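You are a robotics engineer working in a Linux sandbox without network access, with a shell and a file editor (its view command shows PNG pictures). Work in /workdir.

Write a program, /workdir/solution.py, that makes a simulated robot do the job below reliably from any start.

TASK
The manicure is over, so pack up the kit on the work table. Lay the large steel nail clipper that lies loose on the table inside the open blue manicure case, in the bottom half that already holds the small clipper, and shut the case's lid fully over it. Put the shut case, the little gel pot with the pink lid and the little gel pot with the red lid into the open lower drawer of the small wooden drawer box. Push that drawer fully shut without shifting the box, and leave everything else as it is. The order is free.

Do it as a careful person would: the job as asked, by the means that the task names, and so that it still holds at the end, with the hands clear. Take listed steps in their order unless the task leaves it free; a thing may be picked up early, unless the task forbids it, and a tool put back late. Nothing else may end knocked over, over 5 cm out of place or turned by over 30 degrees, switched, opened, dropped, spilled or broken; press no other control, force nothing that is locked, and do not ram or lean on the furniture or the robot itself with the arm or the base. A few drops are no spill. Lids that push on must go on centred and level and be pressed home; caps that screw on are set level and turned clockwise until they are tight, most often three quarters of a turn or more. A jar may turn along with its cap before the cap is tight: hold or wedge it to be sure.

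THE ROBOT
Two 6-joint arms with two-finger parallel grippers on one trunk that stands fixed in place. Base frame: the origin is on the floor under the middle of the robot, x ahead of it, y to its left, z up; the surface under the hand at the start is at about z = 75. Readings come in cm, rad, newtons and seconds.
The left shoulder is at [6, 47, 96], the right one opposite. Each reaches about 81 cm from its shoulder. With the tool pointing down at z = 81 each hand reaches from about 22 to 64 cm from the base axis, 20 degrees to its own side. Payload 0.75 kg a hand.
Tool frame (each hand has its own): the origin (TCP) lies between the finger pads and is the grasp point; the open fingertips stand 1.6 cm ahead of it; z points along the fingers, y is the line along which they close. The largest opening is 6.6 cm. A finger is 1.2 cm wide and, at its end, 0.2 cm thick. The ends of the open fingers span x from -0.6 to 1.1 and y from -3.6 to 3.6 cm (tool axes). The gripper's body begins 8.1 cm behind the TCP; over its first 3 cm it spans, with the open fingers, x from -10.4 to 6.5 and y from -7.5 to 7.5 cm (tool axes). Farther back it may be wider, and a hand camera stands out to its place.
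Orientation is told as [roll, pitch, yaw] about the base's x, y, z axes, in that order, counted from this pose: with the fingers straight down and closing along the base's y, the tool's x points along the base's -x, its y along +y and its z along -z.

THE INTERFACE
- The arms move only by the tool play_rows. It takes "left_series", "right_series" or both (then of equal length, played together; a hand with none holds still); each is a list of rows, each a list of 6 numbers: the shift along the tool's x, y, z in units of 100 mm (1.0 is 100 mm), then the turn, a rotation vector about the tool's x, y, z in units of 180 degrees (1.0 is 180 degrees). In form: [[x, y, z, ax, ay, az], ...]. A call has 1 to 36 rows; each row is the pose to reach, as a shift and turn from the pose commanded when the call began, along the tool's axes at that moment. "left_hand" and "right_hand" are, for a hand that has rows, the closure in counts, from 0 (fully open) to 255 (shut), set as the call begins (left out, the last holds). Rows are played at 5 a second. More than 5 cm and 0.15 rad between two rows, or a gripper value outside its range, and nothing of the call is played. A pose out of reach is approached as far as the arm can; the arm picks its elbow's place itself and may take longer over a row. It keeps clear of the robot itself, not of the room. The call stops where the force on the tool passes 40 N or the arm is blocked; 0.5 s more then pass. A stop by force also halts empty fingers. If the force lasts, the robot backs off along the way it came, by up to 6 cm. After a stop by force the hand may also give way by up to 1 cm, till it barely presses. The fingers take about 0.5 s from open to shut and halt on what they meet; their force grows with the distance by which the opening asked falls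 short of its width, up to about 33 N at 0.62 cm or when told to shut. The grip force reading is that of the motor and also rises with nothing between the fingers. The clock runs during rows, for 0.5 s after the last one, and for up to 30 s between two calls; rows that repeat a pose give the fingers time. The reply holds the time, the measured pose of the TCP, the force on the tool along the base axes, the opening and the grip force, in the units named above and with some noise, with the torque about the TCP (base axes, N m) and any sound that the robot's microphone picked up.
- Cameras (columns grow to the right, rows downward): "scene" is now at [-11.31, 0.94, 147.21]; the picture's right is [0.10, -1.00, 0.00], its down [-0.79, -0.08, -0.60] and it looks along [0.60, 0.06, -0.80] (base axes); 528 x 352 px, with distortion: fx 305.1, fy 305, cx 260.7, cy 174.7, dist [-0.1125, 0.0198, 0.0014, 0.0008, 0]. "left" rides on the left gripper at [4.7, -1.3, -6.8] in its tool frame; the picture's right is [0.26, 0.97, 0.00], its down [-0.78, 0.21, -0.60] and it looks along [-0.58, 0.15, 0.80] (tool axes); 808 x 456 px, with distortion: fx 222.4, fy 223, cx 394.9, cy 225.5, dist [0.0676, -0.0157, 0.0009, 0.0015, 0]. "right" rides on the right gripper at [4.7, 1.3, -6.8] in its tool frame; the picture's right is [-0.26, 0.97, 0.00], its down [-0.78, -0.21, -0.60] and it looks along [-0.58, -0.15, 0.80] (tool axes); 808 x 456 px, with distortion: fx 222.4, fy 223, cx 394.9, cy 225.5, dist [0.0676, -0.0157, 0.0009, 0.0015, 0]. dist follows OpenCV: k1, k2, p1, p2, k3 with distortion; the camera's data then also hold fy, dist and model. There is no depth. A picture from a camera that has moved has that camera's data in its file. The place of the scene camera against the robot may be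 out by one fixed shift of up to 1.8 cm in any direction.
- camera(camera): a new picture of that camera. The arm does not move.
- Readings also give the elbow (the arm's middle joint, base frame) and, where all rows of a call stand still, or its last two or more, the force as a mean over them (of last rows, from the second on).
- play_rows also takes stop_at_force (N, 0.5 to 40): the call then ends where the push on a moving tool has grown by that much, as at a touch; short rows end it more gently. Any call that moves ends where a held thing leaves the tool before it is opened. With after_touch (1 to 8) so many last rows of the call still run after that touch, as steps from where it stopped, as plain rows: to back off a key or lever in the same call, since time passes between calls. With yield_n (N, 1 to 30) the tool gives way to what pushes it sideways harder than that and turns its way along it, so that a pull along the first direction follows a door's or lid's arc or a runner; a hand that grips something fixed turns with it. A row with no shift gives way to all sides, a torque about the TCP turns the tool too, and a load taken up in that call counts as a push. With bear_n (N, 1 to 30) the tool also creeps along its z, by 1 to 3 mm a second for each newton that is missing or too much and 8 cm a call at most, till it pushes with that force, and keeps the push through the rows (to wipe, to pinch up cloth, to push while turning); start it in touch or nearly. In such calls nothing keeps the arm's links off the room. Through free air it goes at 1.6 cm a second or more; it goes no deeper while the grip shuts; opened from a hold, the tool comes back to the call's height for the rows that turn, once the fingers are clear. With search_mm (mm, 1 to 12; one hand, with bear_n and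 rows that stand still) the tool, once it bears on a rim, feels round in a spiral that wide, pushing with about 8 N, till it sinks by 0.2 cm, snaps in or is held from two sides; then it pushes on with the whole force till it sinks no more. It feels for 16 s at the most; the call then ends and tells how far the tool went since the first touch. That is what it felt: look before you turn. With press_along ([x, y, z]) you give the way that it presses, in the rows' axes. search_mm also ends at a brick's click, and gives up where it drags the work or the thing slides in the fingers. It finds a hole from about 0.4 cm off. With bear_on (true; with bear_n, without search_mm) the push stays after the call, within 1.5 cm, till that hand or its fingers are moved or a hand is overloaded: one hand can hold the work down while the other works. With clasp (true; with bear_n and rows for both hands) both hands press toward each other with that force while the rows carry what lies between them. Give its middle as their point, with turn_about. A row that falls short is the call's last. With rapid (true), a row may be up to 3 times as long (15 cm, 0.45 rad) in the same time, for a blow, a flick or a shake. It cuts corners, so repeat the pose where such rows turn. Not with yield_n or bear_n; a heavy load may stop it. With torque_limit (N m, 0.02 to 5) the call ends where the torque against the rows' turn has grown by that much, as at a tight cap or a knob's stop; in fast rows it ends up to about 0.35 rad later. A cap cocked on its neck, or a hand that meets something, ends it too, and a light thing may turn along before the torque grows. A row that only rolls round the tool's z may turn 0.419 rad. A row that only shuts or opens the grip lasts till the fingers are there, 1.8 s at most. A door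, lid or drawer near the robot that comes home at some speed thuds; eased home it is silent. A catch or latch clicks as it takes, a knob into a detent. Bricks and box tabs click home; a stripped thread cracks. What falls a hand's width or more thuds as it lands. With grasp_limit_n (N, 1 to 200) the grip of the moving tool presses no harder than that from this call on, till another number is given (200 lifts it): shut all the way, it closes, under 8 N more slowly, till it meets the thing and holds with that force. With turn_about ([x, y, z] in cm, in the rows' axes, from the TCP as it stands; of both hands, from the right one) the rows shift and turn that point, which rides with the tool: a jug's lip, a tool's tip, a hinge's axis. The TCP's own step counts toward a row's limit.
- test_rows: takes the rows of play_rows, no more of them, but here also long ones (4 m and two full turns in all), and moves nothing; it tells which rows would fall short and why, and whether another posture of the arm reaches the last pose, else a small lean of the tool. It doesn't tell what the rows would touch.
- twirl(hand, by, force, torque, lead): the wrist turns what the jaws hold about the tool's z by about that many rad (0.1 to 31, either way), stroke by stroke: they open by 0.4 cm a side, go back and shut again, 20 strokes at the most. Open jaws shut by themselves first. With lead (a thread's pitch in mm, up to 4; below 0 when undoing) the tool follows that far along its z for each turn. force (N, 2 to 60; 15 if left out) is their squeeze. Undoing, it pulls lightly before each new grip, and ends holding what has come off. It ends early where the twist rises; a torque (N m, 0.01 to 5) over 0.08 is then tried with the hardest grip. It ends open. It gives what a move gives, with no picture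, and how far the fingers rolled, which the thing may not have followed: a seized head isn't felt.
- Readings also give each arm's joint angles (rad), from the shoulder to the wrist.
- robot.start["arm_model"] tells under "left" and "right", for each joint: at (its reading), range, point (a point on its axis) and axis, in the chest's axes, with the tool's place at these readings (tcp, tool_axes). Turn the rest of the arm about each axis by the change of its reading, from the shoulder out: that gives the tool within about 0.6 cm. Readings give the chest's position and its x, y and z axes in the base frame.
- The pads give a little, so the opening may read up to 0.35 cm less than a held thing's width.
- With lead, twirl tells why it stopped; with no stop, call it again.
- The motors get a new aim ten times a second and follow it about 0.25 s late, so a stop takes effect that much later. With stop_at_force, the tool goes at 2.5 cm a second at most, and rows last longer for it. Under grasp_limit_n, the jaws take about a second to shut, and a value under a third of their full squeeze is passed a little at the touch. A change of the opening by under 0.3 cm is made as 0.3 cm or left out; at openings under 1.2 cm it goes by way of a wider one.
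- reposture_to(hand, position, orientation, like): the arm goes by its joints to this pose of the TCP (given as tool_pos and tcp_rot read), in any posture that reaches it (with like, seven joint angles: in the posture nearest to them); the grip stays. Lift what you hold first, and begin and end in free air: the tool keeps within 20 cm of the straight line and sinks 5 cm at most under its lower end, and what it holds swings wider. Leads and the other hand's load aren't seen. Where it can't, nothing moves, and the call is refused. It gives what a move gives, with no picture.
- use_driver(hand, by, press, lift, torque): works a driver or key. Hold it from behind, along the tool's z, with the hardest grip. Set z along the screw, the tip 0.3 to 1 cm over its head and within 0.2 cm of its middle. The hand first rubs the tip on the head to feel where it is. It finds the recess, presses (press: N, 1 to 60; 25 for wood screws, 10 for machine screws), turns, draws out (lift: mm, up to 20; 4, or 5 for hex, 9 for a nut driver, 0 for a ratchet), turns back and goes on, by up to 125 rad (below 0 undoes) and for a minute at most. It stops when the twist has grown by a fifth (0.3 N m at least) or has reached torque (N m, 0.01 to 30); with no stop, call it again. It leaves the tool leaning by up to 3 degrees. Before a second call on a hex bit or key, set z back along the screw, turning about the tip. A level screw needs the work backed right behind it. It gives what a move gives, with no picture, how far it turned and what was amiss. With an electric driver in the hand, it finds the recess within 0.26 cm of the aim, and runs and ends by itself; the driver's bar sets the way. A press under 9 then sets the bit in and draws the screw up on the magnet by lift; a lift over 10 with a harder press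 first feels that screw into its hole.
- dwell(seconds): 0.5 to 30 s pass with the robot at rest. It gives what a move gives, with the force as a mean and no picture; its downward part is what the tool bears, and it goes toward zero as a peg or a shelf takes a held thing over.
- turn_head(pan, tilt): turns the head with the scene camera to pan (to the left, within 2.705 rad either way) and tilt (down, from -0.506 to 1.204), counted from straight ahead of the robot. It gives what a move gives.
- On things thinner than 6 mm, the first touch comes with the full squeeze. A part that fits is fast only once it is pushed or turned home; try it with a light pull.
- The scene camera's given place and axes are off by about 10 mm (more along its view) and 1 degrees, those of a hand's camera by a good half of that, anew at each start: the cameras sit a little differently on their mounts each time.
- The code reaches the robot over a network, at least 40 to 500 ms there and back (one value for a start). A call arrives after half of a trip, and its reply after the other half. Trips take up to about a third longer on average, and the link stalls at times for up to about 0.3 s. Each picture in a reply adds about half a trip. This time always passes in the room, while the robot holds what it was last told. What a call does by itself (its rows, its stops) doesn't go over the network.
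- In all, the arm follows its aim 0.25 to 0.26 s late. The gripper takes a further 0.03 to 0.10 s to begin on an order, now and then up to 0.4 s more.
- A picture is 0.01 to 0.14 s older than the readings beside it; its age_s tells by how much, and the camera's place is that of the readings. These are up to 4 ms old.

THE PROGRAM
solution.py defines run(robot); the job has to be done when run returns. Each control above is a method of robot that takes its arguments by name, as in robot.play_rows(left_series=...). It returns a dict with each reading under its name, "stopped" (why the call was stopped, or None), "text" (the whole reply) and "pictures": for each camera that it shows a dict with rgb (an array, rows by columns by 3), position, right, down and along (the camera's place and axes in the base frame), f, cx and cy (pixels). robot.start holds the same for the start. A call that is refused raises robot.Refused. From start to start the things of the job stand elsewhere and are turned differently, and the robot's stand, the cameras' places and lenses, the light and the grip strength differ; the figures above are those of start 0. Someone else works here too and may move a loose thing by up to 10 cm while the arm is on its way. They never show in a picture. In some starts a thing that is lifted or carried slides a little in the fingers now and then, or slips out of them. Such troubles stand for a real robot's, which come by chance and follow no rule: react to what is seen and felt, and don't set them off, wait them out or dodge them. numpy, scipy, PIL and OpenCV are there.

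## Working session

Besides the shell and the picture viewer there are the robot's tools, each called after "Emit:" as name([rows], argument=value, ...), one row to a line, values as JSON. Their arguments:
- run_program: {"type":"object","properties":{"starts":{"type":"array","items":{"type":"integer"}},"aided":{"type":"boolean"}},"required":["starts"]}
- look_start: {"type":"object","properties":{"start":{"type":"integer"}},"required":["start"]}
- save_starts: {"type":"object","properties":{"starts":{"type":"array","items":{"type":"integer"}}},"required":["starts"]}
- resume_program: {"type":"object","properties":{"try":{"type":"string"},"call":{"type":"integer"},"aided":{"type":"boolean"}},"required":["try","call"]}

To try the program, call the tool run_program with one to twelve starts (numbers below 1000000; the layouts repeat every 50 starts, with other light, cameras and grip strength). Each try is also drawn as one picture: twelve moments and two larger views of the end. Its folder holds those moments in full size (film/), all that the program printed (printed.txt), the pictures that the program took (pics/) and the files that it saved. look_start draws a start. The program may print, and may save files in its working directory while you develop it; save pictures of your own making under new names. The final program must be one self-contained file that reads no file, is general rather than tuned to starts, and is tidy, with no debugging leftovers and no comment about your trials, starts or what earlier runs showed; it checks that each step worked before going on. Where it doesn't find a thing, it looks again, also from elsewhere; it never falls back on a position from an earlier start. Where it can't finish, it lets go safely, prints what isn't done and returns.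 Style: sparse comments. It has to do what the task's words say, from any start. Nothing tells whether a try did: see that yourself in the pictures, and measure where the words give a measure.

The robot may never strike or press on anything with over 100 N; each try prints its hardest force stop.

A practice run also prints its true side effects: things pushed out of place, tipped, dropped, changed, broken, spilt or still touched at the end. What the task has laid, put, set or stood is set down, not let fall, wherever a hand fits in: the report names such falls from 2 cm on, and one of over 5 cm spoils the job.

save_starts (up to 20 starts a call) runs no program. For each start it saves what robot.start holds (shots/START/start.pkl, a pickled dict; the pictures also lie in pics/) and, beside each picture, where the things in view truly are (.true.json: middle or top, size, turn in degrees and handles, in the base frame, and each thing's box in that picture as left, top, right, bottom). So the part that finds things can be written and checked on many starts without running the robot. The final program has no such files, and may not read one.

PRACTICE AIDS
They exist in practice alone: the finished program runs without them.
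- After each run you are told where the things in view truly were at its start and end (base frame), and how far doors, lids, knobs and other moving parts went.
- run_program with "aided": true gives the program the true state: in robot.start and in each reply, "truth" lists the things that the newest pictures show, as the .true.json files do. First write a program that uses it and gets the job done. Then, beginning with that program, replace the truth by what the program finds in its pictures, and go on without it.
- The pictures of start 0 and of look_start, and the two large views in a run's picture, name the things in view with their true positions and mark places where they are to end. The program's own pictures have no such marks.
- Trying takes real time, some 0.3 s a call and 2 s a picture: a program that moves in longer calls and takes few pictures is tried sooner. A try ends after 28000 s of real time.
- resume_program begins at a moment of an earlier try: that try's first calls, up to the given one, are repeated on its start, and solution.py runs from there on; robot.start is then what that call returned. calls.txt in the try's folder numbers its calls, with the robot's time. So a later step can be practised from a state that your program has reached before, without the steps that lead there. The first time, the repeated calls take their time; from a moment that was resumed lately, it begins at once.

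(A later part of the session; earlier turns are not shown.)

```bash
cd /workdir/dev; cat src/10_base.py src/20_arm.py src/30_view.py
```

```text
"""Pack the manicure kit into the drawer box. Lengths are in cm, angles in rad."""
import copy
from contextlib import suppress
from dataclasses import dataclass, replace
from functools import lru_cache

import cv2
import numpy as np
from scipy.ndimage import map_coordinates
from scipy.optimize import least_squares
from scipy.spatial.transform import Rotation

TABLE = 75.0
UP = np.array([0.0, 0.0, 1.0])
DEG = np.pi / 180

# The robot
DOWN = np.diag([-1.0, 1.0, -1.0])
FLANGE = np.array([[0.0, 0.0, 1.0], [0.0, 1.0, 0.0], [-1.0, 0.0, 0.0]])
UPPER_ARM, FOREARM, HAND, ELBOW_BEND = np.hypot(30, 6), 30.0, 20.0, np.arctan2(6, 30)
MAX_OPENING = 6.6
TIP = np.array([0.47, 0.0, 1.6])
FINGER_OUTLINE = np.array([[1.245, 4.0, 0.2], [0.964, 3.324, 1.615], [-0.022, 3.293, 1.551], [-1.032, 3.556, -1.4]])
STAND = np.array([[[-50, -75, 70], [18.6, 75, 83.5]], [[-4, 38, 70], [15, 56, 97]], [[-4, -56, 70], [15, -38, 97]]])


class Trouble(Exception):
    """A step did not work out."""


class Lost(Trouble):
    """Another attempt would not help."""


class Stopped(Trouble):
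    """The robot broke off a move."""


def rot_x(a):
    c, s = np.cos(a), np.sin(a)
    return np.array([[1, 0, 0], [0, c, -s], [0, s, c]])


def rot_y(a):
    c, s = np.cos(a), np.sin(a)
    return np.array([[c, 0, s], [0, 1, 0], [-s, 0, c]])


def rot_z(a):
    c, s = np.cos(a), np.sin(a)
    return np.array([[c, -s, 0], [s, c, 0], [0, 0, 1]])


def rot_vec(w):
    return Rotation.from_rotvec(w).as_matrix()


def vec_of(R):
    return Rotation.from_matrix(R).as_rotvec()


def wrap(a, period=2 * np.pi):
    return (a + period / 2) % period - period / 2


def unit(v):
    return v / np.maximum(np.linalg.norm(v, axis=-1, keepdims=True), 1e-9)


def at(xy, z):
    return np.array([xy[0], xy[1], z])


def heading(a):
    return np.array([np.cos(a), np.sin(a), 0.0])


def pointing(yaw, tilt=0.0, lean=0.0):
    """Tool axes with the fingers down, swung by tilt toward the direction yaw and by lean to its left."""
    return rot_z(yaw) @ rot_x(lean) @ rot_y(-tilt) @ DOWN


def raised(pose, dz):
    return pose[0] + dz * UP, pose[1]


def excess(value, limit, scale):
    return max(0.0, value - limit) / scale


def steep(fault):
    return fault + max(0.0, fault - 2.0) ** 2


def least(options):
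    """The option whose first entry is the smallest."""
    return min(options, key=lambda option: option[0])


def grid(*axes):
    return np.array(np.meshgrid(*axes, indexing="ij"), float).reshape(len(axes), -1).T


@dataclass(eq=False)
class Solid:
    """Blocks, each given by its low and high corner, in a level frame of their own."""
    origin: np.ndarray
    yaw: float
    blocks: np.ndarray

    def gap(self, points):
        local = ((points - self.origin) @ rot_z(self.yaw))[:, None]
        beyond = np.maximum(self.blocks[:, 0] - local, local - self.blocks[:, 1])
        return (np.linalg.norm(np.maximum(beyond, 0), axis=-1) + np.minimum(beyond.max(-1), 0)).min()

    def hides(self, points, eye):
        return behind_blocks((points - self.origin) @ rot_z(self.yaw), (eye - self.origin) @ rot_z(self.yaw), self.blocks)


def behind_blocks(points, eye, blocks):
    """Which points the blocks hide from eye."""
    start = points[..., None, :]
    way = eye - start + 1e-9
    near, far = np.sort([(blocks[:, 0] + 0.04 - start) / way, (blocks[:, 1] - 0.04 - start) / way], axis=0)
    return (np.maximum(near.max(-1), 0) < np.minimum(far.min(-1), 1)).any(-1)
@lru_cache(64)
def hand_points(opening, sign):
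    """Points on the fingers, rail, cameras and wrist, from the fingertips along the tool's axes."""
    fingers = [[x, side * (opening / 2 + 0.2 + 0.36 * back), 1.6 - back] for back in np.arange(0, 9.7, 1.2)
               for x in (max(-0.34 * back, -2), min(0.96 + 0.2 * back, 2)) for side in (1, -1)]
    rail = grid([-2, 2], np.linspace(-7.5, 7.5, 7), [-8.1, -11])
    box = grid([-10.6, -9, -7.5, -6, -4], [-2.1, 2.1], [-8.1, -10.5, -13])
    camera = grid([3.5, 5, 6.5], sign * 1.3 + np.array([-2, 2]), [-6.2, -8.5, -11])
    wrist = grid([-3, 3], [-3.5, 3.5], [-15, -19])
    return np.vstack([fingers, rail, box, camera, wrist]) - TIP


@dataclass(eq=False)
class Load:
    """What a hand holds: the hand's pose in the thing's frame, the thing's shape and where it came from."""
    grip: tuple
    blocks: np.ndarray
    width: float
    origin: tuple

    def points(self):
        corners = grid(*(np.linspace(a, b, 2 + int((b - a) / 2)) for a, b in self.blocks[0].T))
        return (corners - self.grip[0]) @ self.grip[1]


class Arm:
    """One arm, with its joints' dead band fed forward and its pose error taken out.

    A pose is the true place of the fingertips and the tool's axes.
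    """

    def __init__(self, robot, side):
        self.robot, self.side = robot, side
        self.sign = 1 if side == "right" else -1
        self.shoulder = np.array([6.0, -47.0 * self.sign, 96.0])
        self.reply = robot.start
        self.command = self.read_tcp()
        self.band = np.array([[-4, -3, -10, -2, -5, -5], [4, 36, 11, 2, 8, 4]]) / 1000
        self.error = np.array([0.0, 0.0, -0.2])
        self.error_spread = np.array([0.05, 0.05, 0.5])
        self.mount, self.load = nominal_mount(self.sign), None

    def forward(self, q):
        base = rot_z(self.sign * q[0])
        fore = base @ rot_y(q[1] + q[2] - np.pi / 2)
        wrist = self.shoulder + base @ rot_y(q[1] + ELBOW_BEND) @ UP * UPPER_ARM + fore[:, 0] * FOREARM
        R = fore @ rot_x(self.sign * q[3]) @ rot_y(q[4]) @ rot_x(self.sign * q[5]) @ FLANGE
        return wrist + R[:, 2] * HAND, R

    def inverse(self, p, R):
        w = p - R[:, 2] * HAND - self.shoulder
        d = min(max(np.linalg.norm(w), 5), UPPER_ARM + FOREARM - 0.05)
        lift = np.arccos((UPPER_ARM ** 2 + d * d - FOREARM ** 2) / (2 * UPPER_ARM * d))
        elbow = np.pi + ELBOW_BEND - np.arccos((UPPER_ARM ** 2 + FOREARM ** 2 - d * d) / (2 * UPPER_ARM * FOREARM))
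        turn, pitch = np.arctan2(w[1], w[0]), np.arctan2(np.hypot(w[0], w[1]), w[2]) - lift - ELBOW_BEND
        M = (rot_z(turn) @ rot_y(pitch + elbow - np.pi / 2)).T @ R @ FLANGE.T
        return np.array([self.sign * turn, pitch, elbow, self.sign * np.arctan2(M[1, 0], -M[2, 0]),
                         np.arccos(min(max(M[0, 0], -1), 1)), self.sign * np.arctan2(M[0, 1], M[0, 2])])

    def strain(self, pose):
        """Zero for an easy pose, about three at the limits of reach and joints."""
        tip, R = pose
        p = tip - R @ TIP
        q, reach = self.inverse(p, R), np.linalg.norm(p - R[:, 2] * HAND - self.shoulder)
        return (excess(reach, 56, 1.4) + excess(q[2], 2.85, 0.08) + excess(abs(q[3]), 0.9, 0.3) + excess(0.65, q[4], 0.1)
                + excess(q[4], 1.95, 0.08) + excess(abs(q[5]), 2.7, 0.1))

    def bearing(self, p):
        return np.arctan2(p[1] - self.shoulder[1], p[0] - self.shoulder[0])

    def read_tcp(self):
        angles = self.reply[self.side + "_tcp_rot"]
        return np.array(self.reply[self.side + "_tool_pos"]), Rotation.from_euler("xyz", angles).as_matrix() @ DOWN

    def lean(self, p):
        return rot_vec(rot_z(self.bearing(p)) @ at(self.error, 0.0))

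    def pose(self):
        p, R = self.read_tcp()
        R = self.lean(p) @ R
        return p + self.error[2] * UP + R @ TIP, R

    def joints_for(self, pose):
        tip, R = pose
        return self.inverse(tip - R @ TIP - self.error[2] * UP, self.lean(tip).T @ R)

    def opening(self):
        return self.reply[self.side + "_opening"]

    def holds(self):
        return self.load is not None and self.opening() > 0.5 * self.load.width

    def play(self, tcps, opening=None):
        """Play commanded poses of the TCP. Gives what the replies said."""
        options, said = {}, ""
        if opening is not None:
            options[self.side + "_hand"] = int(round(255 * np.clip(1 - opening / MAX_OPENING, 0, 1)))
        for first in range(0, len(tcps), 36):
            p0, R0 = self.command
            part = tcps[first:first + 36]
            rows = [[*map(float, R0.T @ (p - p0) / 10), *map(float, vec_of(R0.T @ R) / np.pi)] for p, R in part]
            try:
                self.reply = self.robot.play_rows(**{self.side + "_series": rows}, **options)
            except self.robot.Refused as refusal:
                raise Trouble(f"a move was refused: {refusal}") from refusal
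            said += self.reply["text"]
            self.command = part[-1]
            if self.reply["stopped"] or "commanded pose is now the measured" in self.reply["text"]:
                self.command = self.read_tcp()
            if self.reply["stopped"]:
                raise Stopped(f"the {self.side} arm was stopped: {self.reply['stopped']}")
            if self.load is not None and not self.holds():
                raise Trouble(f"the {self.side} hand lost its load")
        return said

    def line(self, start, goal, step):
        """Joint angles along a straight line of the TCP."""
        (p0, R0), (p1, R1) = self.forward(start), self.forward(goal)
        n = int(np.ceil(max(np.linalg.norm(p1 - p0) / step, np.abs(goal - start)[3:].max() / 0.12, 1)))
        swing = np.cross(R0[:, 2], R1[:, 2])
        swing = unit(swing) * np.arctan2(np.linalg.norm(swing), R0[:, 2] @ R1[:, 2])
        path = []
        for t in np.arange(1, n + 1) / n:
            path.append(self.inverse(p0 + t * (p1 - p0), rot_vec(t * swing) @ R0))
            path[-1][5] = start[5] + t * (goal[5] - start[5])
        return path

    def follow(self, poses, step=3.0, opening=None, free=True):
        """Move through poses and ease in at the last. Free moves also refresh the dead band."""
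        path = [self.inverse(*self.read_tcp())]
        for pose in poses:
            path += self.line(path[-1], self.joints_for(pose), step)
        if np.abs(path[-1] - path[-2]).max() > 0.03:
            path[-1:] = [path[-2] + share * (path[-1] - path[-2]) for share in (0.6, 0.9, 1.0)]
        low, high = self.band
        lag = np.clip(wrap(path[0] - self.inverse(*self.command)), low, high)
        run, tcps, (p0, R0) = np.zeros(6), [], self.command
        for before, q in zip(path, path[1:]):
            d = q - before
            run = np.where(run * d > 0, run + d, np.where(np.abs(d) > 1e-4, d, run))
            lag = lag + np.clip(np.abs(run) / 0.0015, 0, 1) * (np.where(run > 0, low, high) - lag)
            p, R = self.forward(q - lag)
            w = vec_of(R0.T @ R)
            n = int(np.ceil(max(np.linalg.norm(p - p0) / 4.9, np.linalg.norm(w) / 0.147, 1e-9)))
            tcps += [(p0 + (p - p0) * k / n, R0 @ rot_vec(w * k / n)) for k in range(1, n + 1)]
            p0, R0 = p, R
        said = self.play(tcps, opening)
        seen = wrap(self.inverse(*self.read_tcp()) - self.inverse(*self.command))
        if free and np.abs(seen).max() < 0.09:
            gain = np.clip(np.abs(run) / 0.004, 0, 0.75)
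            self.band = self.band + gain * np.array([run > 0, run < 0]) * (seen - self.band)
        return said

    def move(self, pose, **options):
        return self.follow([pose], **options)

    def nudge(self, shift):
        """Carry the command a little further in the way that the joints already run."""
        self.play([(self.command[0] + shift, self.command[1])])

    def miss(self, pose):
        """How far the fingertips are off the pose: lengthwise, in the way they close, and in height."""
        off = self.pose()[0] - pose[0]
        across = unit(at(pose[1][:, 1], 0.0))
        return np.abs([off @ np.cross(across, UP), off @ across, off[2]])

    def settle(self, pose, within=(0.25, 0.2, 0.5), step=1.5):
        for _ in range(6):
            if (self.miss(pose) < within).all():
                return
            self.move(pose, step=step)
        if self.miss(pose).max() > 1.5:
            raise Trouble(f"the {self.side} hand does not get to its place")

    def touch_down(self, pose, beyond=1.3):
        """Lower the hand till it no longer follows. Gives how far above the pose it came to rest."""
        self.move(raised(pose, 1.0), step=0.8, free=False)
        for dz in np.arange(0.6, -beyond, -0.35):
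            before = self.pose()[0][2]
            self.move(raised(pose, dz), step=0.4, free=False)
            height = self.pose()[0][2]
            if height - pose[0][2] - dz > 0.3 and before - height < 0.16:
                break
        return self.pose()[0][2] - pose[0][2]

    def hover(self, pose):
        """Come off a surface that the fingertips touched at this pose, and back to a hair above it."""
        for dz in (1.7, 0.8, 0.35, 0.15, 0.05, -0.05, -0.15, -0.25):
            self.move(raised(pose, dz), step=0.5, free=False)
            if dz < 0.5 and self.pose()[0][2] < pose[0][2] + 0.1:
                return

    def grip(self, opening):
        self.play([self.command] * 4, opening)
        return self.opening()

    def reposture(self, pose):
        """Go by the joints, which also makes the commanded pose known exactly."""
        tip, R = pose
        p, angles = tip - R @ TIP, Rotation.from_matrix(R @ DOWN).as_euler("xyz")
        self.reply = self.robot.reposture_to(hand=self.side, position=p.tolist(), orientation=angles.tolist(),
                                             like=np.insert(self.inverse(p, R), 2, 0).tolist())
        self.command = self.read_tcp() if self.reply["stopped"] else (p, R)

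    def picture(self):
        return self.robot.camera(camera=self.side)["pictures"][self.side]

    def view(self, picture):
        """The picture with its camera put where it truly is, as far as that is known."""
        view = View(picture)
        place, axes = nominal_mount(self.sign)
        R = view.R @ axes.T
        p = view.t - R @ place
        view.tcp, view.tool = p + self.error[2] * UP, self.lean(p) @ R
        view.t, view.R = view.tcp + view.tool @ self.mount[0], view.tool @ self.mount[1]
        view.spread, view.opening = self.error_spread, self.opening()
        if self.load is not None:
            tip, axes = self.load.grip
            view.load = TIP - tip @ axes, axes.T, self.load.blocks + np.array([[-0.3], [0.3]])
        return view

    def look(self):
        return self.view(self.picture())

    def learn(self, view, fix):
        """Take over the lean and height that a fitted model gave for this view."""
        self.error = self.error + at(rot_z(-self.bearing(view.tcp)) @ at(fix, 0.0), fix[2])
        self.error_spread = np.array([0.012, 0.012, 0.2])

    def doubt(self):
        self.error_spread = np.maximum(self.error_spread, [0.025, 0.025, 0.4])
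class View:
    """A picture with its camera."""

    def __init__(self, picture):
        self.rgb = np.asarray(picture["rgb"])
        self.t = np.array(picture["position"], float)
        u, _, v = np.linalg.svd(np.column_stack([picture["right"], picture["down"], picture["along"]]))
        self.R = u @ v
        self.f = np.array([picture["f"], picture.get("fy", picture["f"])])
        self.c = np.array([picture["cx"], picture["cy"]])
        self.dist = np.array(picture.get("dist", np.zeros(5)))
        self.tcp, self.tool, self.opening, self.load = self.t, None, None, None
        self.spread = np.array([0.015, 0.015, 0.8])
        self.smooth = cv2.GaussianBlur(self.rgb.astype(np.float32), (0, 0), 0.7)

    def shifted(self, turn, shift):
        view, Q = copy.copy(self), rot_vec(turn)
        view.R, view.t, view.tcp = Q @ self.R, self.tcp + Q @ (self.t - self.tcp) + shift, self.tcp + shift
        view.tool = None if self.tool is None else Q @ self.tool
        return view

    def fixed(self, fix):
        return self.shifted(at(fix, 0.0), fix[2] * UP)

    def lens(self, x, y):
        k1, k2, p1, p2 = self.dist[:4]
        r = np.minimum(x * x + y * y, 4.2)
        return 1 + k1 * r + k2 * r * r, 2 * p1 * x * y + p2 * (r + 2 * x * x), p1 * (r + 2 * y * y) + 2 * p2 * x * y

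    def project(self, points):
        X = (points - self.t) @ self.R
        z = np.maximum(X[..., 2], 0.05)
        x, y = X[..., 0] / z, X[..., 1] / z
        k, dx, dy = self.lens(x, y)
        return np.stack([x * k + dx, y * k + dy], -1) * self.f + self.c

    def rays(self, uv):
        m = (np.asarray(uv, float) - self.c) / self.f
        x, y = m[..., 0], m[..., 1]
        for _ in range(10):
            k, dx, dy = self.lens(x, y)
            x, y = (m[..., 0] - dx) / k, (m[..., 1] - dy) / k
        return np.stack([x, y, np.ones_like(x)], -1) @ self.R.T

    def on_level(self, uv, z):
        rays = self.rays(uv)
        return self.t + rays * ((z - self.t[2]) / np.minimum(rays[..., 2], -1e-3))[..., None]

    def scale(self, points):
        """Pixels to a centimetre at these points."""
        return self.f[0] / np.maximum((points - self.t) @ self.R[:, 2], 1.0)

    def tip_pose(self):
        return self.tcp + self.tool @ TIP, self.tool

    def shows(self, points, margin=0.0):
        """Whether points lie in the picture and not behind the hand's own fingers or their load."""
        uv = self.project(points)
        inside = (uv > 2).all(-1) & (uv < np.array(self.rgb.shape[1::-1]) - 3).all(-1) & ((points - self.t) @ self.R[:, 2] > 1)
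        if self.tool is None:
            return inside
        eye, X = (self.t - self.tcp) @ self.tool, (points - self.tcp) @ self.tool
        for z in np.arange(1.6, -4.5, -0.4):
            back = 1.6 - z
            cut = eye + (X - eye) * ((z - eye[2]) / np.maximum(X[..., 2] - eye[2], 1e-3))[..., None]
            across = np.abs(cut[..., 1]) - self.opening / 2
            inside &= ~((X[..., 2] > z) & (across > -0.08 - margin) & (across < 0.3 + 0.5 * back + margin)
                        & (cut[..., 0] > -0.1 - 0.36 * back - margin) & (cut[..., 0] < 1.05 + 0.2 * back + margin))
        if self.load is not None:
            place, axes, blocks = self.load
            inside &= ~behind_blocks((X - place) @ axes, (eye - place) @ axes, blocks)
        return inside

    def normals(self, points, tangents):
        uv = self.project(points)
        along = unit(self.project(points + 0.05 * tangents) - uv)
        return uv, np.column_stack([along[:, 1], -along[:, 0]])

    def table_colour(self):
        pixels = self.smooth[::4, ::4].reshape(-1, 3)
        r, g, b = pixels.T
        wood = (r > 1.2 * g) & (g > 1.15 * b) & (r > 45)
        return np.median(pixels[wood], axis=0) if wood.sum() > 200 else np.array([140.0, 80.0, 45.0])


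def sample(image, uv):
    return map_coordinates(image, [uv[..., 1], uv[..., 0]], order=1, mode="nearest")


def peak(offsets, response):
    i = np.clip(response.argmax(1), 1, len(offsets) - 2)
    a, b, c = (response[np.arange(len(i)), i + k] for k in (-1, 0, 1))
    return offsets[i] + np.clip((a - c) / np.minimum(2 * (a - 2 * b + c), -1e-9), -1, 1) * (offsets[1] - offsets[0]), b


def profile(image, uv, normals, offsets):
    return sample(image, uv[:, None] + offsets[..., None] * normals[:, None])


def find_steps(image, uv, normals, reach, rising=True):
    """Offset and size of the steepest step of the image along each normal."""
    offsets = np.arange(-reach, reach + 0.01, 0.5)
    rise = profile(image, uv, normals, offsets + 1) - profile(image, uv, normals, offsets - 1)
    return peak(offsets, rise if rising else np.abs(rise))


def find_ridges(image, uv, normals, widths, reach):
    """Offset and height of the best bright line of the given width along each normal."""
    offsets = np.linspace(-reach, reach, 33)
    taps = ((-1, -0.5), (-0.3, 1 / 3), (0, 1 / 3), (0.3, 1 / 3), (1, -0.5))
    return peak(offsets, sum(k * profile(image, uv, normals, offsets + o * widths[:, None]) for o, k in taps))


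def align(pixels, x, start, spread, uv, normals, offset, weight, noise):
    """Fit x so that pixels(x) lie on the edges found. Also gives how many points agree."""
    found, weight, count = uv + offset[:, None] * normals, np.clip(weight, 0, 1), len(uv)

    def misfit(x):
        return np.r_[((pixels(x) - found) * normals).sum(1) * weight / noise, (x - start) / spread]

    def loss(z):
        rho = np.array([z, np.ones_like(z), np.zeros_like(z)])
        rho[:, :count] = np.log1p(z[:count]), 1 / (1 + z[:count]), -1 / (1 + z[:count]) ** 2
        return rho

    result = least_squares(misfit, x, x_scale=2 * spread, max_nfev=12, loss=loss)
    return result.x, (weight * (np.abs(result.fun[:count]) < 1.8)).sum()


def polyline(corners, spacing, trim=0.0):
    points, tangents = [], []
    for a, b in zip(corners, corners[1:]):
        length = np.linalg.norm(b - a)
        for s in np.linspace(trim, length - trim, max(2, int(length / spacing))):
            points.append(a + unit(b - a) * s)
            tangents.append(unit(b - a))
    return np.array(points), np.array(tangents)


def nominal_mount(sign):
    along, right = unit(np.array([-0.5772, -0.1535 * sign, 0.802])), np.array([-0.2565 * sign, 0.9665, 0.0])
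    right = unit(right - along * (along @ right))
    return np.array([4.73, 1.26 * sign, -6.76]), np.column_stack([right, np.cross(along, right), along])


def find_mount(pictures, sign):
    """Where the hand camera sits in the tool frame, from the outline of the open fingers."""
    view = View(pictures[0])
    view.t, view.R = nominal_mount(sign)
    view.tcp = view.t
    red = np.max([np.asarray(p["rgb"])[..., 0] for p in pictures], axis=0).astype(np.float32)
    image = np.minimum(cv2.GaussianBlur(red, (0, 0), 0.8), 0.8 * view.table_colour()[0])
    image /= image.max()
    outlines = [polyline(FINGER_OUTLINE * [1, 1, 1], 0.2, 0.12), polyline((FINGER_OUTLINE * [1, -1, 1])[::-1], 0.2, 0.12)]
    points, tangents = (np.vstack(part) for part in zip(*outlines))
    tangents = -tangents
    shifts = np.mgrid[-1.5:1.51:0.125, -1.2:1.21:0.12, -1.8:1.81:0.2].reshape(3, -1).T
    normals, uv = view.normals(points, tangents)[1], view.project(points - shifts[:, None])
    contrast = np.clip(sample(image, uv + 3 * normals) - sample(image, uv - 3 * normals), -0.35, 0.35).mean(1)
    x = np.r_[shifts[contrast.argmax()], 0, 0, 0]
    for reach in (5, 3, 3):
        uv, normals = view.shifted(x[3:], x[:3]).normals(points, tangents)
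        offset, size = find_steps(image, uv, normals, reach)
        found, weight = uv + offset[:, None] * normals, np.clip(size / 0.15, 0, 1)

        def misfit(x):
            gap = ((view.shifted(x[3:], x[:3]).project(points) - found) * normals).sum(1)
            return np.r_[gap * weight / 0.5, x[:3] / 0.5, x[3:] / 0.008]

        x = least_squares(misfit, x, loss="soft_l1").x
    best = view.shifted(x[3:], x[:3])
    return (best.t, best.R), np.mean((np.abs(offset) < 1) & (weight > 0.5))
```

```bash
cd /workdir/dev; cat src/60_room.py src/70_search.py src/88_shut.py
```

```text
TABLE_LOW, TABLE_HIGH = np.array([19.0, -60.0]), np.array([72.0, 58.0])
CRUISE = TABLE + 9.5
# The crowded parts of the table, counted from the foot of the box's front; the hands keep out of them.
CROWDED = np.array([[[11, -110, 0], [40, -HALF_BOX, 24]], [[1.5, -110, 0], [11, -47, 5]], [[2.5, -110, 0], [40, -63, 42]],
                    [[-24, -110, 0], [2.5, -71, 6]], [[-5, HALF_BOX + 3, 0], [30, 60, 6.5]]])


def table_edge(view):
    """How near to the robot the table's top begins."""
    top = TopView(view, [10, -25], [60, 15], TABLE, 0.5)
    wood = (warmth(top.rgb) > 0.6 * warmth(view.table_colour())) & (top.rgb[..., 0] > 0.4 * view.table_colour()[0]) & top.valid
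    return float(np.median(top.points[0, wood.argmax(1), 0]))


class Room:
    """What is known of the things on the table, and the ways that a hand can take among them."""

    def __init__(self):
        self.drawer, self.case, self.clipper = None, None, None
        self.pots, self.stowed_pots = [], []
        self.edge = 0.0

    def floor(self, xy):
        return FLOOR if self.drawer is not None and self.drawer.holds(xy) else TABLE

    def place_drawer(self, drawer):
        """Take a better estimate of the drawer; what lies in it goes along."""
        for thing in (self.case, *self.stowed_pots):
            if thing is not None and self.drawer.holds(thing.xy):
                thing.xy = drawer.world(self.drawer.local(at(thing.xy, 0.0)))[:2]
        self.drawer = drawer

    def fixtures(self):
        crowded = [Solid(at(self.drawer.xy, TABLE), 0.0, CROWDED)] if self.drawer is not None else []
        return [Solid(np.zeros(3), 0.0, STAND), *crowded]

    def is_open_ground(self, xy):
        return self.gap(at(xy, TABLE + 1)[None], self.fixtures()) > -1.0

    def solids(self, without=()):
        solids = self.fixtures()
        for thing in (self.drawer, self.case, self.clipper, *self.pots, *self.stowed_pots):
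            if thing is not None and not any(thing is other for other in without):
                solids.append(thing.solid())
        return solids

    def gap(self, points, solids):
        return min(solid.gap(points) for solid in solids)

    def fault(self, arm, pose, opening, solids, margin=1.8):
        """Zero where a hand can come down to this pose with ease, about four where it cannot."""
        fault = max(arm.strain(pose), arm.strain(raised(pose, 6)))
        if fault > 8:
            return steep(fault) + 10
        points = hand_points(opening, arm.sign) @ pose[1].T + pose[0]
        return steep(fault) + steep(excess(margin, self.gap(points, solids), margin / 3))

    def route(self, arm, goal, height):
        """Up to a height, across and down, turning the way that the wrist's range allows."""
        (a, R0), (b, R1) = arm.pose(), goal
        a, b = at(a, max(a[2], height)), at(b, max(b[2], height))
        turn = wrap(np.arctan2(-R1[0, 1], R1[1, 1]) - np.arctan2(-R0[0, 1], R0[1, 1]))
        options = []
        for angle in (turn, turn - np.copysign(2 * np.pi, turn)):
            rest = vec_of(rot_z(-angle) @ R1 @ R0.T)
            shares = np.linspace(0, 1, 2 + int(max(abs(angle) / 0.35, np.linalg.norm(b - a) / 3)))
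            poses = [(a + t * (b - a), rot_z(t * angle) @ rot_vec(t * rest) @ R0) for t in shares]
            options.append((np.abs(np.diff([arm.joints_for(pose)[5] for pose in poses])).sum(), poses))
        return least(options)[1]

    def travel(self, arm, goal, height=CRUISE, opening=None, without=()):
        points = hand_points(max(arm.opening(), opening or 0), arm.sign)
        if arm.load is not None:
            points = np.vstack([points, arm.load.points()])
        solids = self.solids(without)
        for level in np.arange(height, TABLE + 30):
            poses = self.route(arm, goal, level)
            if self.gap(np.vstack([points @ R.T + tip for tip, R in poses]), solids) > 1.3:
                break
        if poses[0][0][2] > arm.pose()[0][2] + 1:
            arm.move(poses[0], step=1.5 if arm.load else 2.5)
        arm.doubt()
        arm.follow(poses[1:] + [goal] * bool(poses[-1][0][2] > goal[0][2]), step=2.0 if arm.load else 3.2, opening=opening)

    def overlook(self, arm, xy, yaw=None, distance=11.0):
        """The fault and pose of a hand that looks at a place, if possible along the line that yaw gives."""
        yaw = arm.bearing(xy) if yaw is None else yaw
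        options, solids = [], self.solids()
        target = at(xy, self.floor(xy) + 0.4) + grid([-2, 0, 2], [-2, 0, 2], [0])
        screens = [self.case.solid()] if self.case is not None and not self.case.is_shut() and not self.case.covers(xy) else []
        for turn in np.arange(8) * np.pi / 4:
            for tilt in np.array([-30, -15, 0, 15, 30, 42]) * DEG:
                R = pointing(yaw + turn, tilt)
                pose = at(xy, self.floor(xy)) + R[:, 2] * distance / R[2, 2], R
                liking = 0.8 * abs(np.sin(turn)) + abs(tilt) + 0.1 * abs(wrap(yaw + turn - arm.bearing(xy)))
                hidden = sum(screen.hides(target, pose[0] + R @ (arm.mount[0] - TIP)).mean() for screen in screens)
                options.append((self.fault(arm, pose, MAX_OPENING, solids, 3.0) + liking + 4 * hidden, pose))
        return least(options)
PARKED = {"left": (np.array([28.0, 38.0, 97.0]), DOWN), "right": (np.array([30.0, -42.0, 97.0]), DOWN)}
OUTLOOKS = {"left": [(42, 15), (32, 33), (30, 0), (46, 36), (30, 16)],
            "right": [(38, -22), (32, -38), (48, -34), (46, -10), (30, -8), (30, -22)]}


class Search:
    """Finds things: hints from wide views, then a close look by the hand that is to take them."""

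    def __init__(self, robot, room, arms):
        self.robot, self.room, self.arms = robot, room, arms

    def park(self, arm):
        if np.linalg.norm(arm.pose()[0] - PARKED[arm.side][0]) > 3:
            self.room.travel(arm, PARKED[arm.side], opening=None if arm.load else MAX_OPENING)

    def scene(self):
        for arm in self.arms:
            self.park(arm)
        return View(self.robot.camera(camera="scene")["pictures"]["scene"])

    def wide_views(self, arm):
        """Views with the part of the table that each is good for."""
        yield self.scene(), TABLE_LOW, TABLE_HIGH
        for xy in np.array(OUTLOOKS[arm.side], float):
            fault, pose = self.room.overlook(arm, xy, distance=22.0)
            if fault < 5:
                self.room.travel(arm, pose, opening=MAX_OPENING)
                yield arm.look(), np.maximum(xy - 20, TABLE_LOW), xy + 20
        yield self.scene(), TABLE_LOW, TABLE_HIGH

    def closely(self, arm, name, known, hints, sight):
        """Look at the known place and then at each hint, till sight makes the thing out."""
        guesses, views, tried = list(known), self.wide_views(arm), []

        def visits(guess):
            return sum(np.linalg.norm(guess.xy - xy) < 3 for xy in tried)

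        while len(tried) < 12:
            if not guesses:
                wide = next(views, None)
                if wide is None:
                    break
                guesses = list(hints(*wide))
                continue
            guess = guesses.pop(0)
            yaw = guess.yaw + visits(guess) * 0.9 if isinstance(guess, Case) else arm.bearing(guess.xy) + visits(guess) * 1.5
            fault, pose = self.room.overlook(arm, guess.xy, yaw)
            if visits(guess) > 2 or fault > 20 or not self.room.is_open_ground(guess.xy):
                continue
            tried.append(guess.xy)
            self.room.travel(arm, pose, opening=MAX_OPENING)
            view = arm.look()
            thing = sight(arm, view, guess)
            if thing is not None:
                return thing
            guesses = [hint for hint in hints(view, guess.xy - 14, guess.xy + 14) if visits(hint) < 2][:1] + guesses
        raise Lost(f"{name} is not to be found within the {arm.side} hand's reach")

    def case_hints(self, view, low, high):
        patches = find_dark_patches(view, low, high)
        if self.room.case is not None and self.room.case.is_shut():
            cases = [find_shut_case(view, Case(xy, yaw), 3, self.room.floor(xy))[0] for xy, yaw in patches]
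            cases = [replace(c, yaw=self.room.case.yaw + wrap(c.yaw - self.room.case.yaw, np.pi)) for c in cases]
        else:
            cases = [find_open_case(view, xy, 5)[0] for xy, _ in patches]
        return sorted((c for c in cases if c.score > 0.2), key=lambda c: -c.score)[:3]

    def sight_case(self, arm, view, guess, radius=5.0):
        """The case in a close view, open or shut. Keeps the corrected view for a look inside."""
        case, fix = find_open_case(view, guess.xy, radius, 92 * DEG if guess.is_shut() else guess.lid)
        if case.score < 0.5:
            options = [find_open_case(view, guess.xy, radius, lid * DEG) for lid in (() if guess.is_shut() else (40, 65, 92, 120, 150))]
            case, fix = max(options + [(case, fix)], key=lambda option: option[0].score)
        if case.score < 0.45:
            case, fix = find_shut_case(view, guess, radius, self.room.floor(guess.xy))
            if case.score < 0.6:
                return None
        arm.learn(view, fix)
        self.room.case, self.view = case, view.fixed(fix)
        return case

    def case(self, arm):
        known = [self.room.case] if self.room.case is not None else []
        return self.closely(arm, "the case", known, self.case_hints, self.sight_case)

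    def loose_clippers(self, view, low, high):
        """Candidates on open ground; the scene camera is too coarse to rule out those that seem to lie in the case."""
        found = [c for c in find_clippers(view, low, high) if self.room.is_open_ground(c.xy) and c.xy[1] < self.room.drawer.xy[1]]
        for clipper in found:
            clipper.score *= 1.0 if not self.room.case.covers(clipper.xy) else 0.25 * (view.tool is None)
        return sorted((c for c in found if c.score > 0.15), key=lambda c: -c.score)[:3]

    def sight_clipper(self, arm, view, guess, radius=6.0):
        for clipper in self.loose_clippers(view, guess.xy - radius, guess.xy + radius):
            if clipper.score > 0.6:
                self.room.clipper = clipper
                return clipper
        return None

    def clipper(self, arm):
        xy = self.room.case.xy
        nearby = [c for c in self.loose_clippers(self.view, xy - 12, xy + 12) if c.score > 0.6]
        known = [self.room.clipper] if self.room.clipper is not None else []
        return self.closely(arm, "the large clipper", (nearby + known)[:2], self.loose_clippers, self.sight_clipper)

    def loose_pots(self, view, low, high):
        return [p for p in find_pots(view, low, high) if p.score > 0.2 and not self.room.drawer.holds(p.xy)]

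    def sight_pot(self, arm, view, guess, radius=6.0):
        pots = [p for p in self.loose_pots(view, guess.xy - radius, guess.xy + radius) if p.score > 0.35]
        if not pots:
            return None
        pot = min(pots, key=lambda p: np.linalg.norm(p.xy - guess.xy))
        self.room.pots = [pot] + [p for p in self.room.pots if p is not guess and np.linalg.norm(p.xy - pot.xy) > 3.5]
        return pot

    def pot(self, arm):
        def hints(view, low, high):
            self.room.pots = self.loose_pots(view, low, high)
            return list(self.room.pots)

        return self.closely(arm, "a gel pot", self.room.pots[:1], hints, self.sight_pot)

    def sight_drawer(self, arm, view, radius=4.0, out_spread=1.0):
        drawer, fix = fit_drawer(view, self.room.drawer, radius, out_spread)
        if drawer.score < 0.45:
            return None
        arm.learn(view, fix)
        self.room.place_drawer(drawer)
        return view.fixed(fix)

    def into_drawer(self, arm, first=None):
        """Corrected views of the drawer's inside, from one place after another."""
        drawer = self.room.drawer
        poses = [self.room.overlook(arm, drawer.world([x, y, 0])[:2], drawer.yaw + turn, 16.0)[1]
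                 for x, y, turn in ((-8, 0, 0.0), (-11, -2, 0.0), (-7, 2, 0.7))]
        for pose in [first] * (first is not None) + poses:
            self.room.travel(arm, pose, opening=MAX_OPENING)
            view = self.sight_drawer(arm, arm.look())
            if view is not None:
                yield view

    def drawer(self, arm):
        for view, low, high in self.wide_views(arm):
            for self.room.drawer in find_drawers(view, low, high)[:1]:
                if any(self.into_drawer(arm)):
                    return
        raise Lost("the open drawer is not to be found")

    def count_pots(self, arm, expected):
        """See which pots stand in the drawer, from more places if there are fewer than expected."""
        room = self.room
        room.stowed_pots = []
        for view in self.into_drawer(arm):
            case = fit_shut_case(view, room.case)[0]
            room.case = case if case.score > 0.5 else room.case
            for pot in find_pots(view, room.drawer.xy - 16, room.drawer.xy + [4, 16], FLOOR):
                if pot.score > 0.3 and room.drawer.holds(pot.xy) and all(np.linalg.norm(pot.xy - p.xy) > 2.8 for p in room.stowed_pots):
                    room.stowed_pots.append(pot)
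            if len(room.stowed_pots) >= expected:
                break
        return len(room.stowed_pots)
PUSH_HEIGHT, STANDOFF, FLUSH = TABLE + 4.3, 2.8, 0.1


class Closer:
    """Pushes the drawer home with shut fingers, in ever shorter strokes that each follow a look."""

    def __init__(self, room, arm):
        self.room, self.arm = room, arm

    def against(self, out, y, R, z=PUSH_HEIGHT):
        drawer = self.room.drawer
        return drawer.world([-out - 0.4, y, z]), rot_z(drawer.yaw) @ R

    def plan(self):
        """Where along the panel to push, and with which axes of the hand."""
        room, arm, options = self.room, self.arm, []
        body = hand_points(0.0, arm.sign)
        body = body[body[:, 2] < -3]
        for y in (0, 2, 4, 6):
            for turn, tilt in grid([0, -15, -30], [30, 37, 44, 51, 58]) * DEG:
                R = pointing(turn, tilt)
                first, last = self.against(room.drawer.out + STANDOFF, y, R), self.against(0.0, y, R)
                solids = [*room.fixtures(), replace(room.drawer, out=0.0).solid()]
                gap = min(room.gap(body @ axes.T + tip, solids) for tip, axes in (first, last))
                strain = max(map(arm.strain, (first, last, self.against(4.5, y, R, BOX_TOP))))
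                options.append((strain + excess(1.2, gap, 0.4) + 0.05 * y + abs(turn) + abs(tilt - 0.6), y, R))
        return least(options)[1:]

    def stand(self):
        """The drawer's stand that goes with the fingertips' present place."""
        return -self.room.drawer.local(self.arm.pose()[0])[0] - 0.4

    def push(self, out, y, R):
        """Push till the readings tell that the fingertips are there. Gives the stand reached."""
        self.arm.move(self.against(out + 0.4, y, R), step=0.7, free=False)
        for _ in range(14):
            if self.stand() < out + 0.03:
                break
            self.arm.nudge(heading(self.room.drawer.yaw) * np.clip(0.7 * (self.stand() - out), 0.06, 0.25))
        return self.stand()

    def measure(self, y, R):
        """How far the drawer still stands out, seen from in front of the box."""
        for back, aside, height in ((4.5, 0, 0.0), (6.5, -1.5, 1.0), (6.0, 1.5, 0.0)):
            self.arm.move(self.against(back, y + aside, R, BOX_TOP + height), step=2.0)
            seen = fit_front(self.arm.look(), self.room.drawer)
            if seen.score > 0.55:
                return seen.out
        raise Trouble("the drawer's front cannot be made out")

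    def advance(self):
        """True once the drawer is seen to be flush with the box."""
        room, arm = self.room, self.arm
        y, R = self.plan()
        start = room.drawer.out + STANDOFF
        room.travel(arm, self.against(start, y, R, PANEL_TOP + 2.5), opening=0.0)
        aim, before = min(room.drawer.out, 2.8), np.inf
        for _ in range(5):
            arm.move(self.against(start, y, R), step=1.2)
            reached = self.push(aim, y, R)
            room.drawer.out, start = max(reached, 0.0), reached + 2.0
            arm.move(self.against(start, y, R), step=1.0, free=False)
            out = self.measure(y, R)
            if out < FLUSH or before - 0.08 < out < 0.35:
                return True
            if reached > aim + 0.6:
                raise Lost("the drawer is stuck")
            aim, before = reached - out + (1.8 if out > 3.2 else 0.03), out
        raise Lost("the drawer does not stay shut")
```

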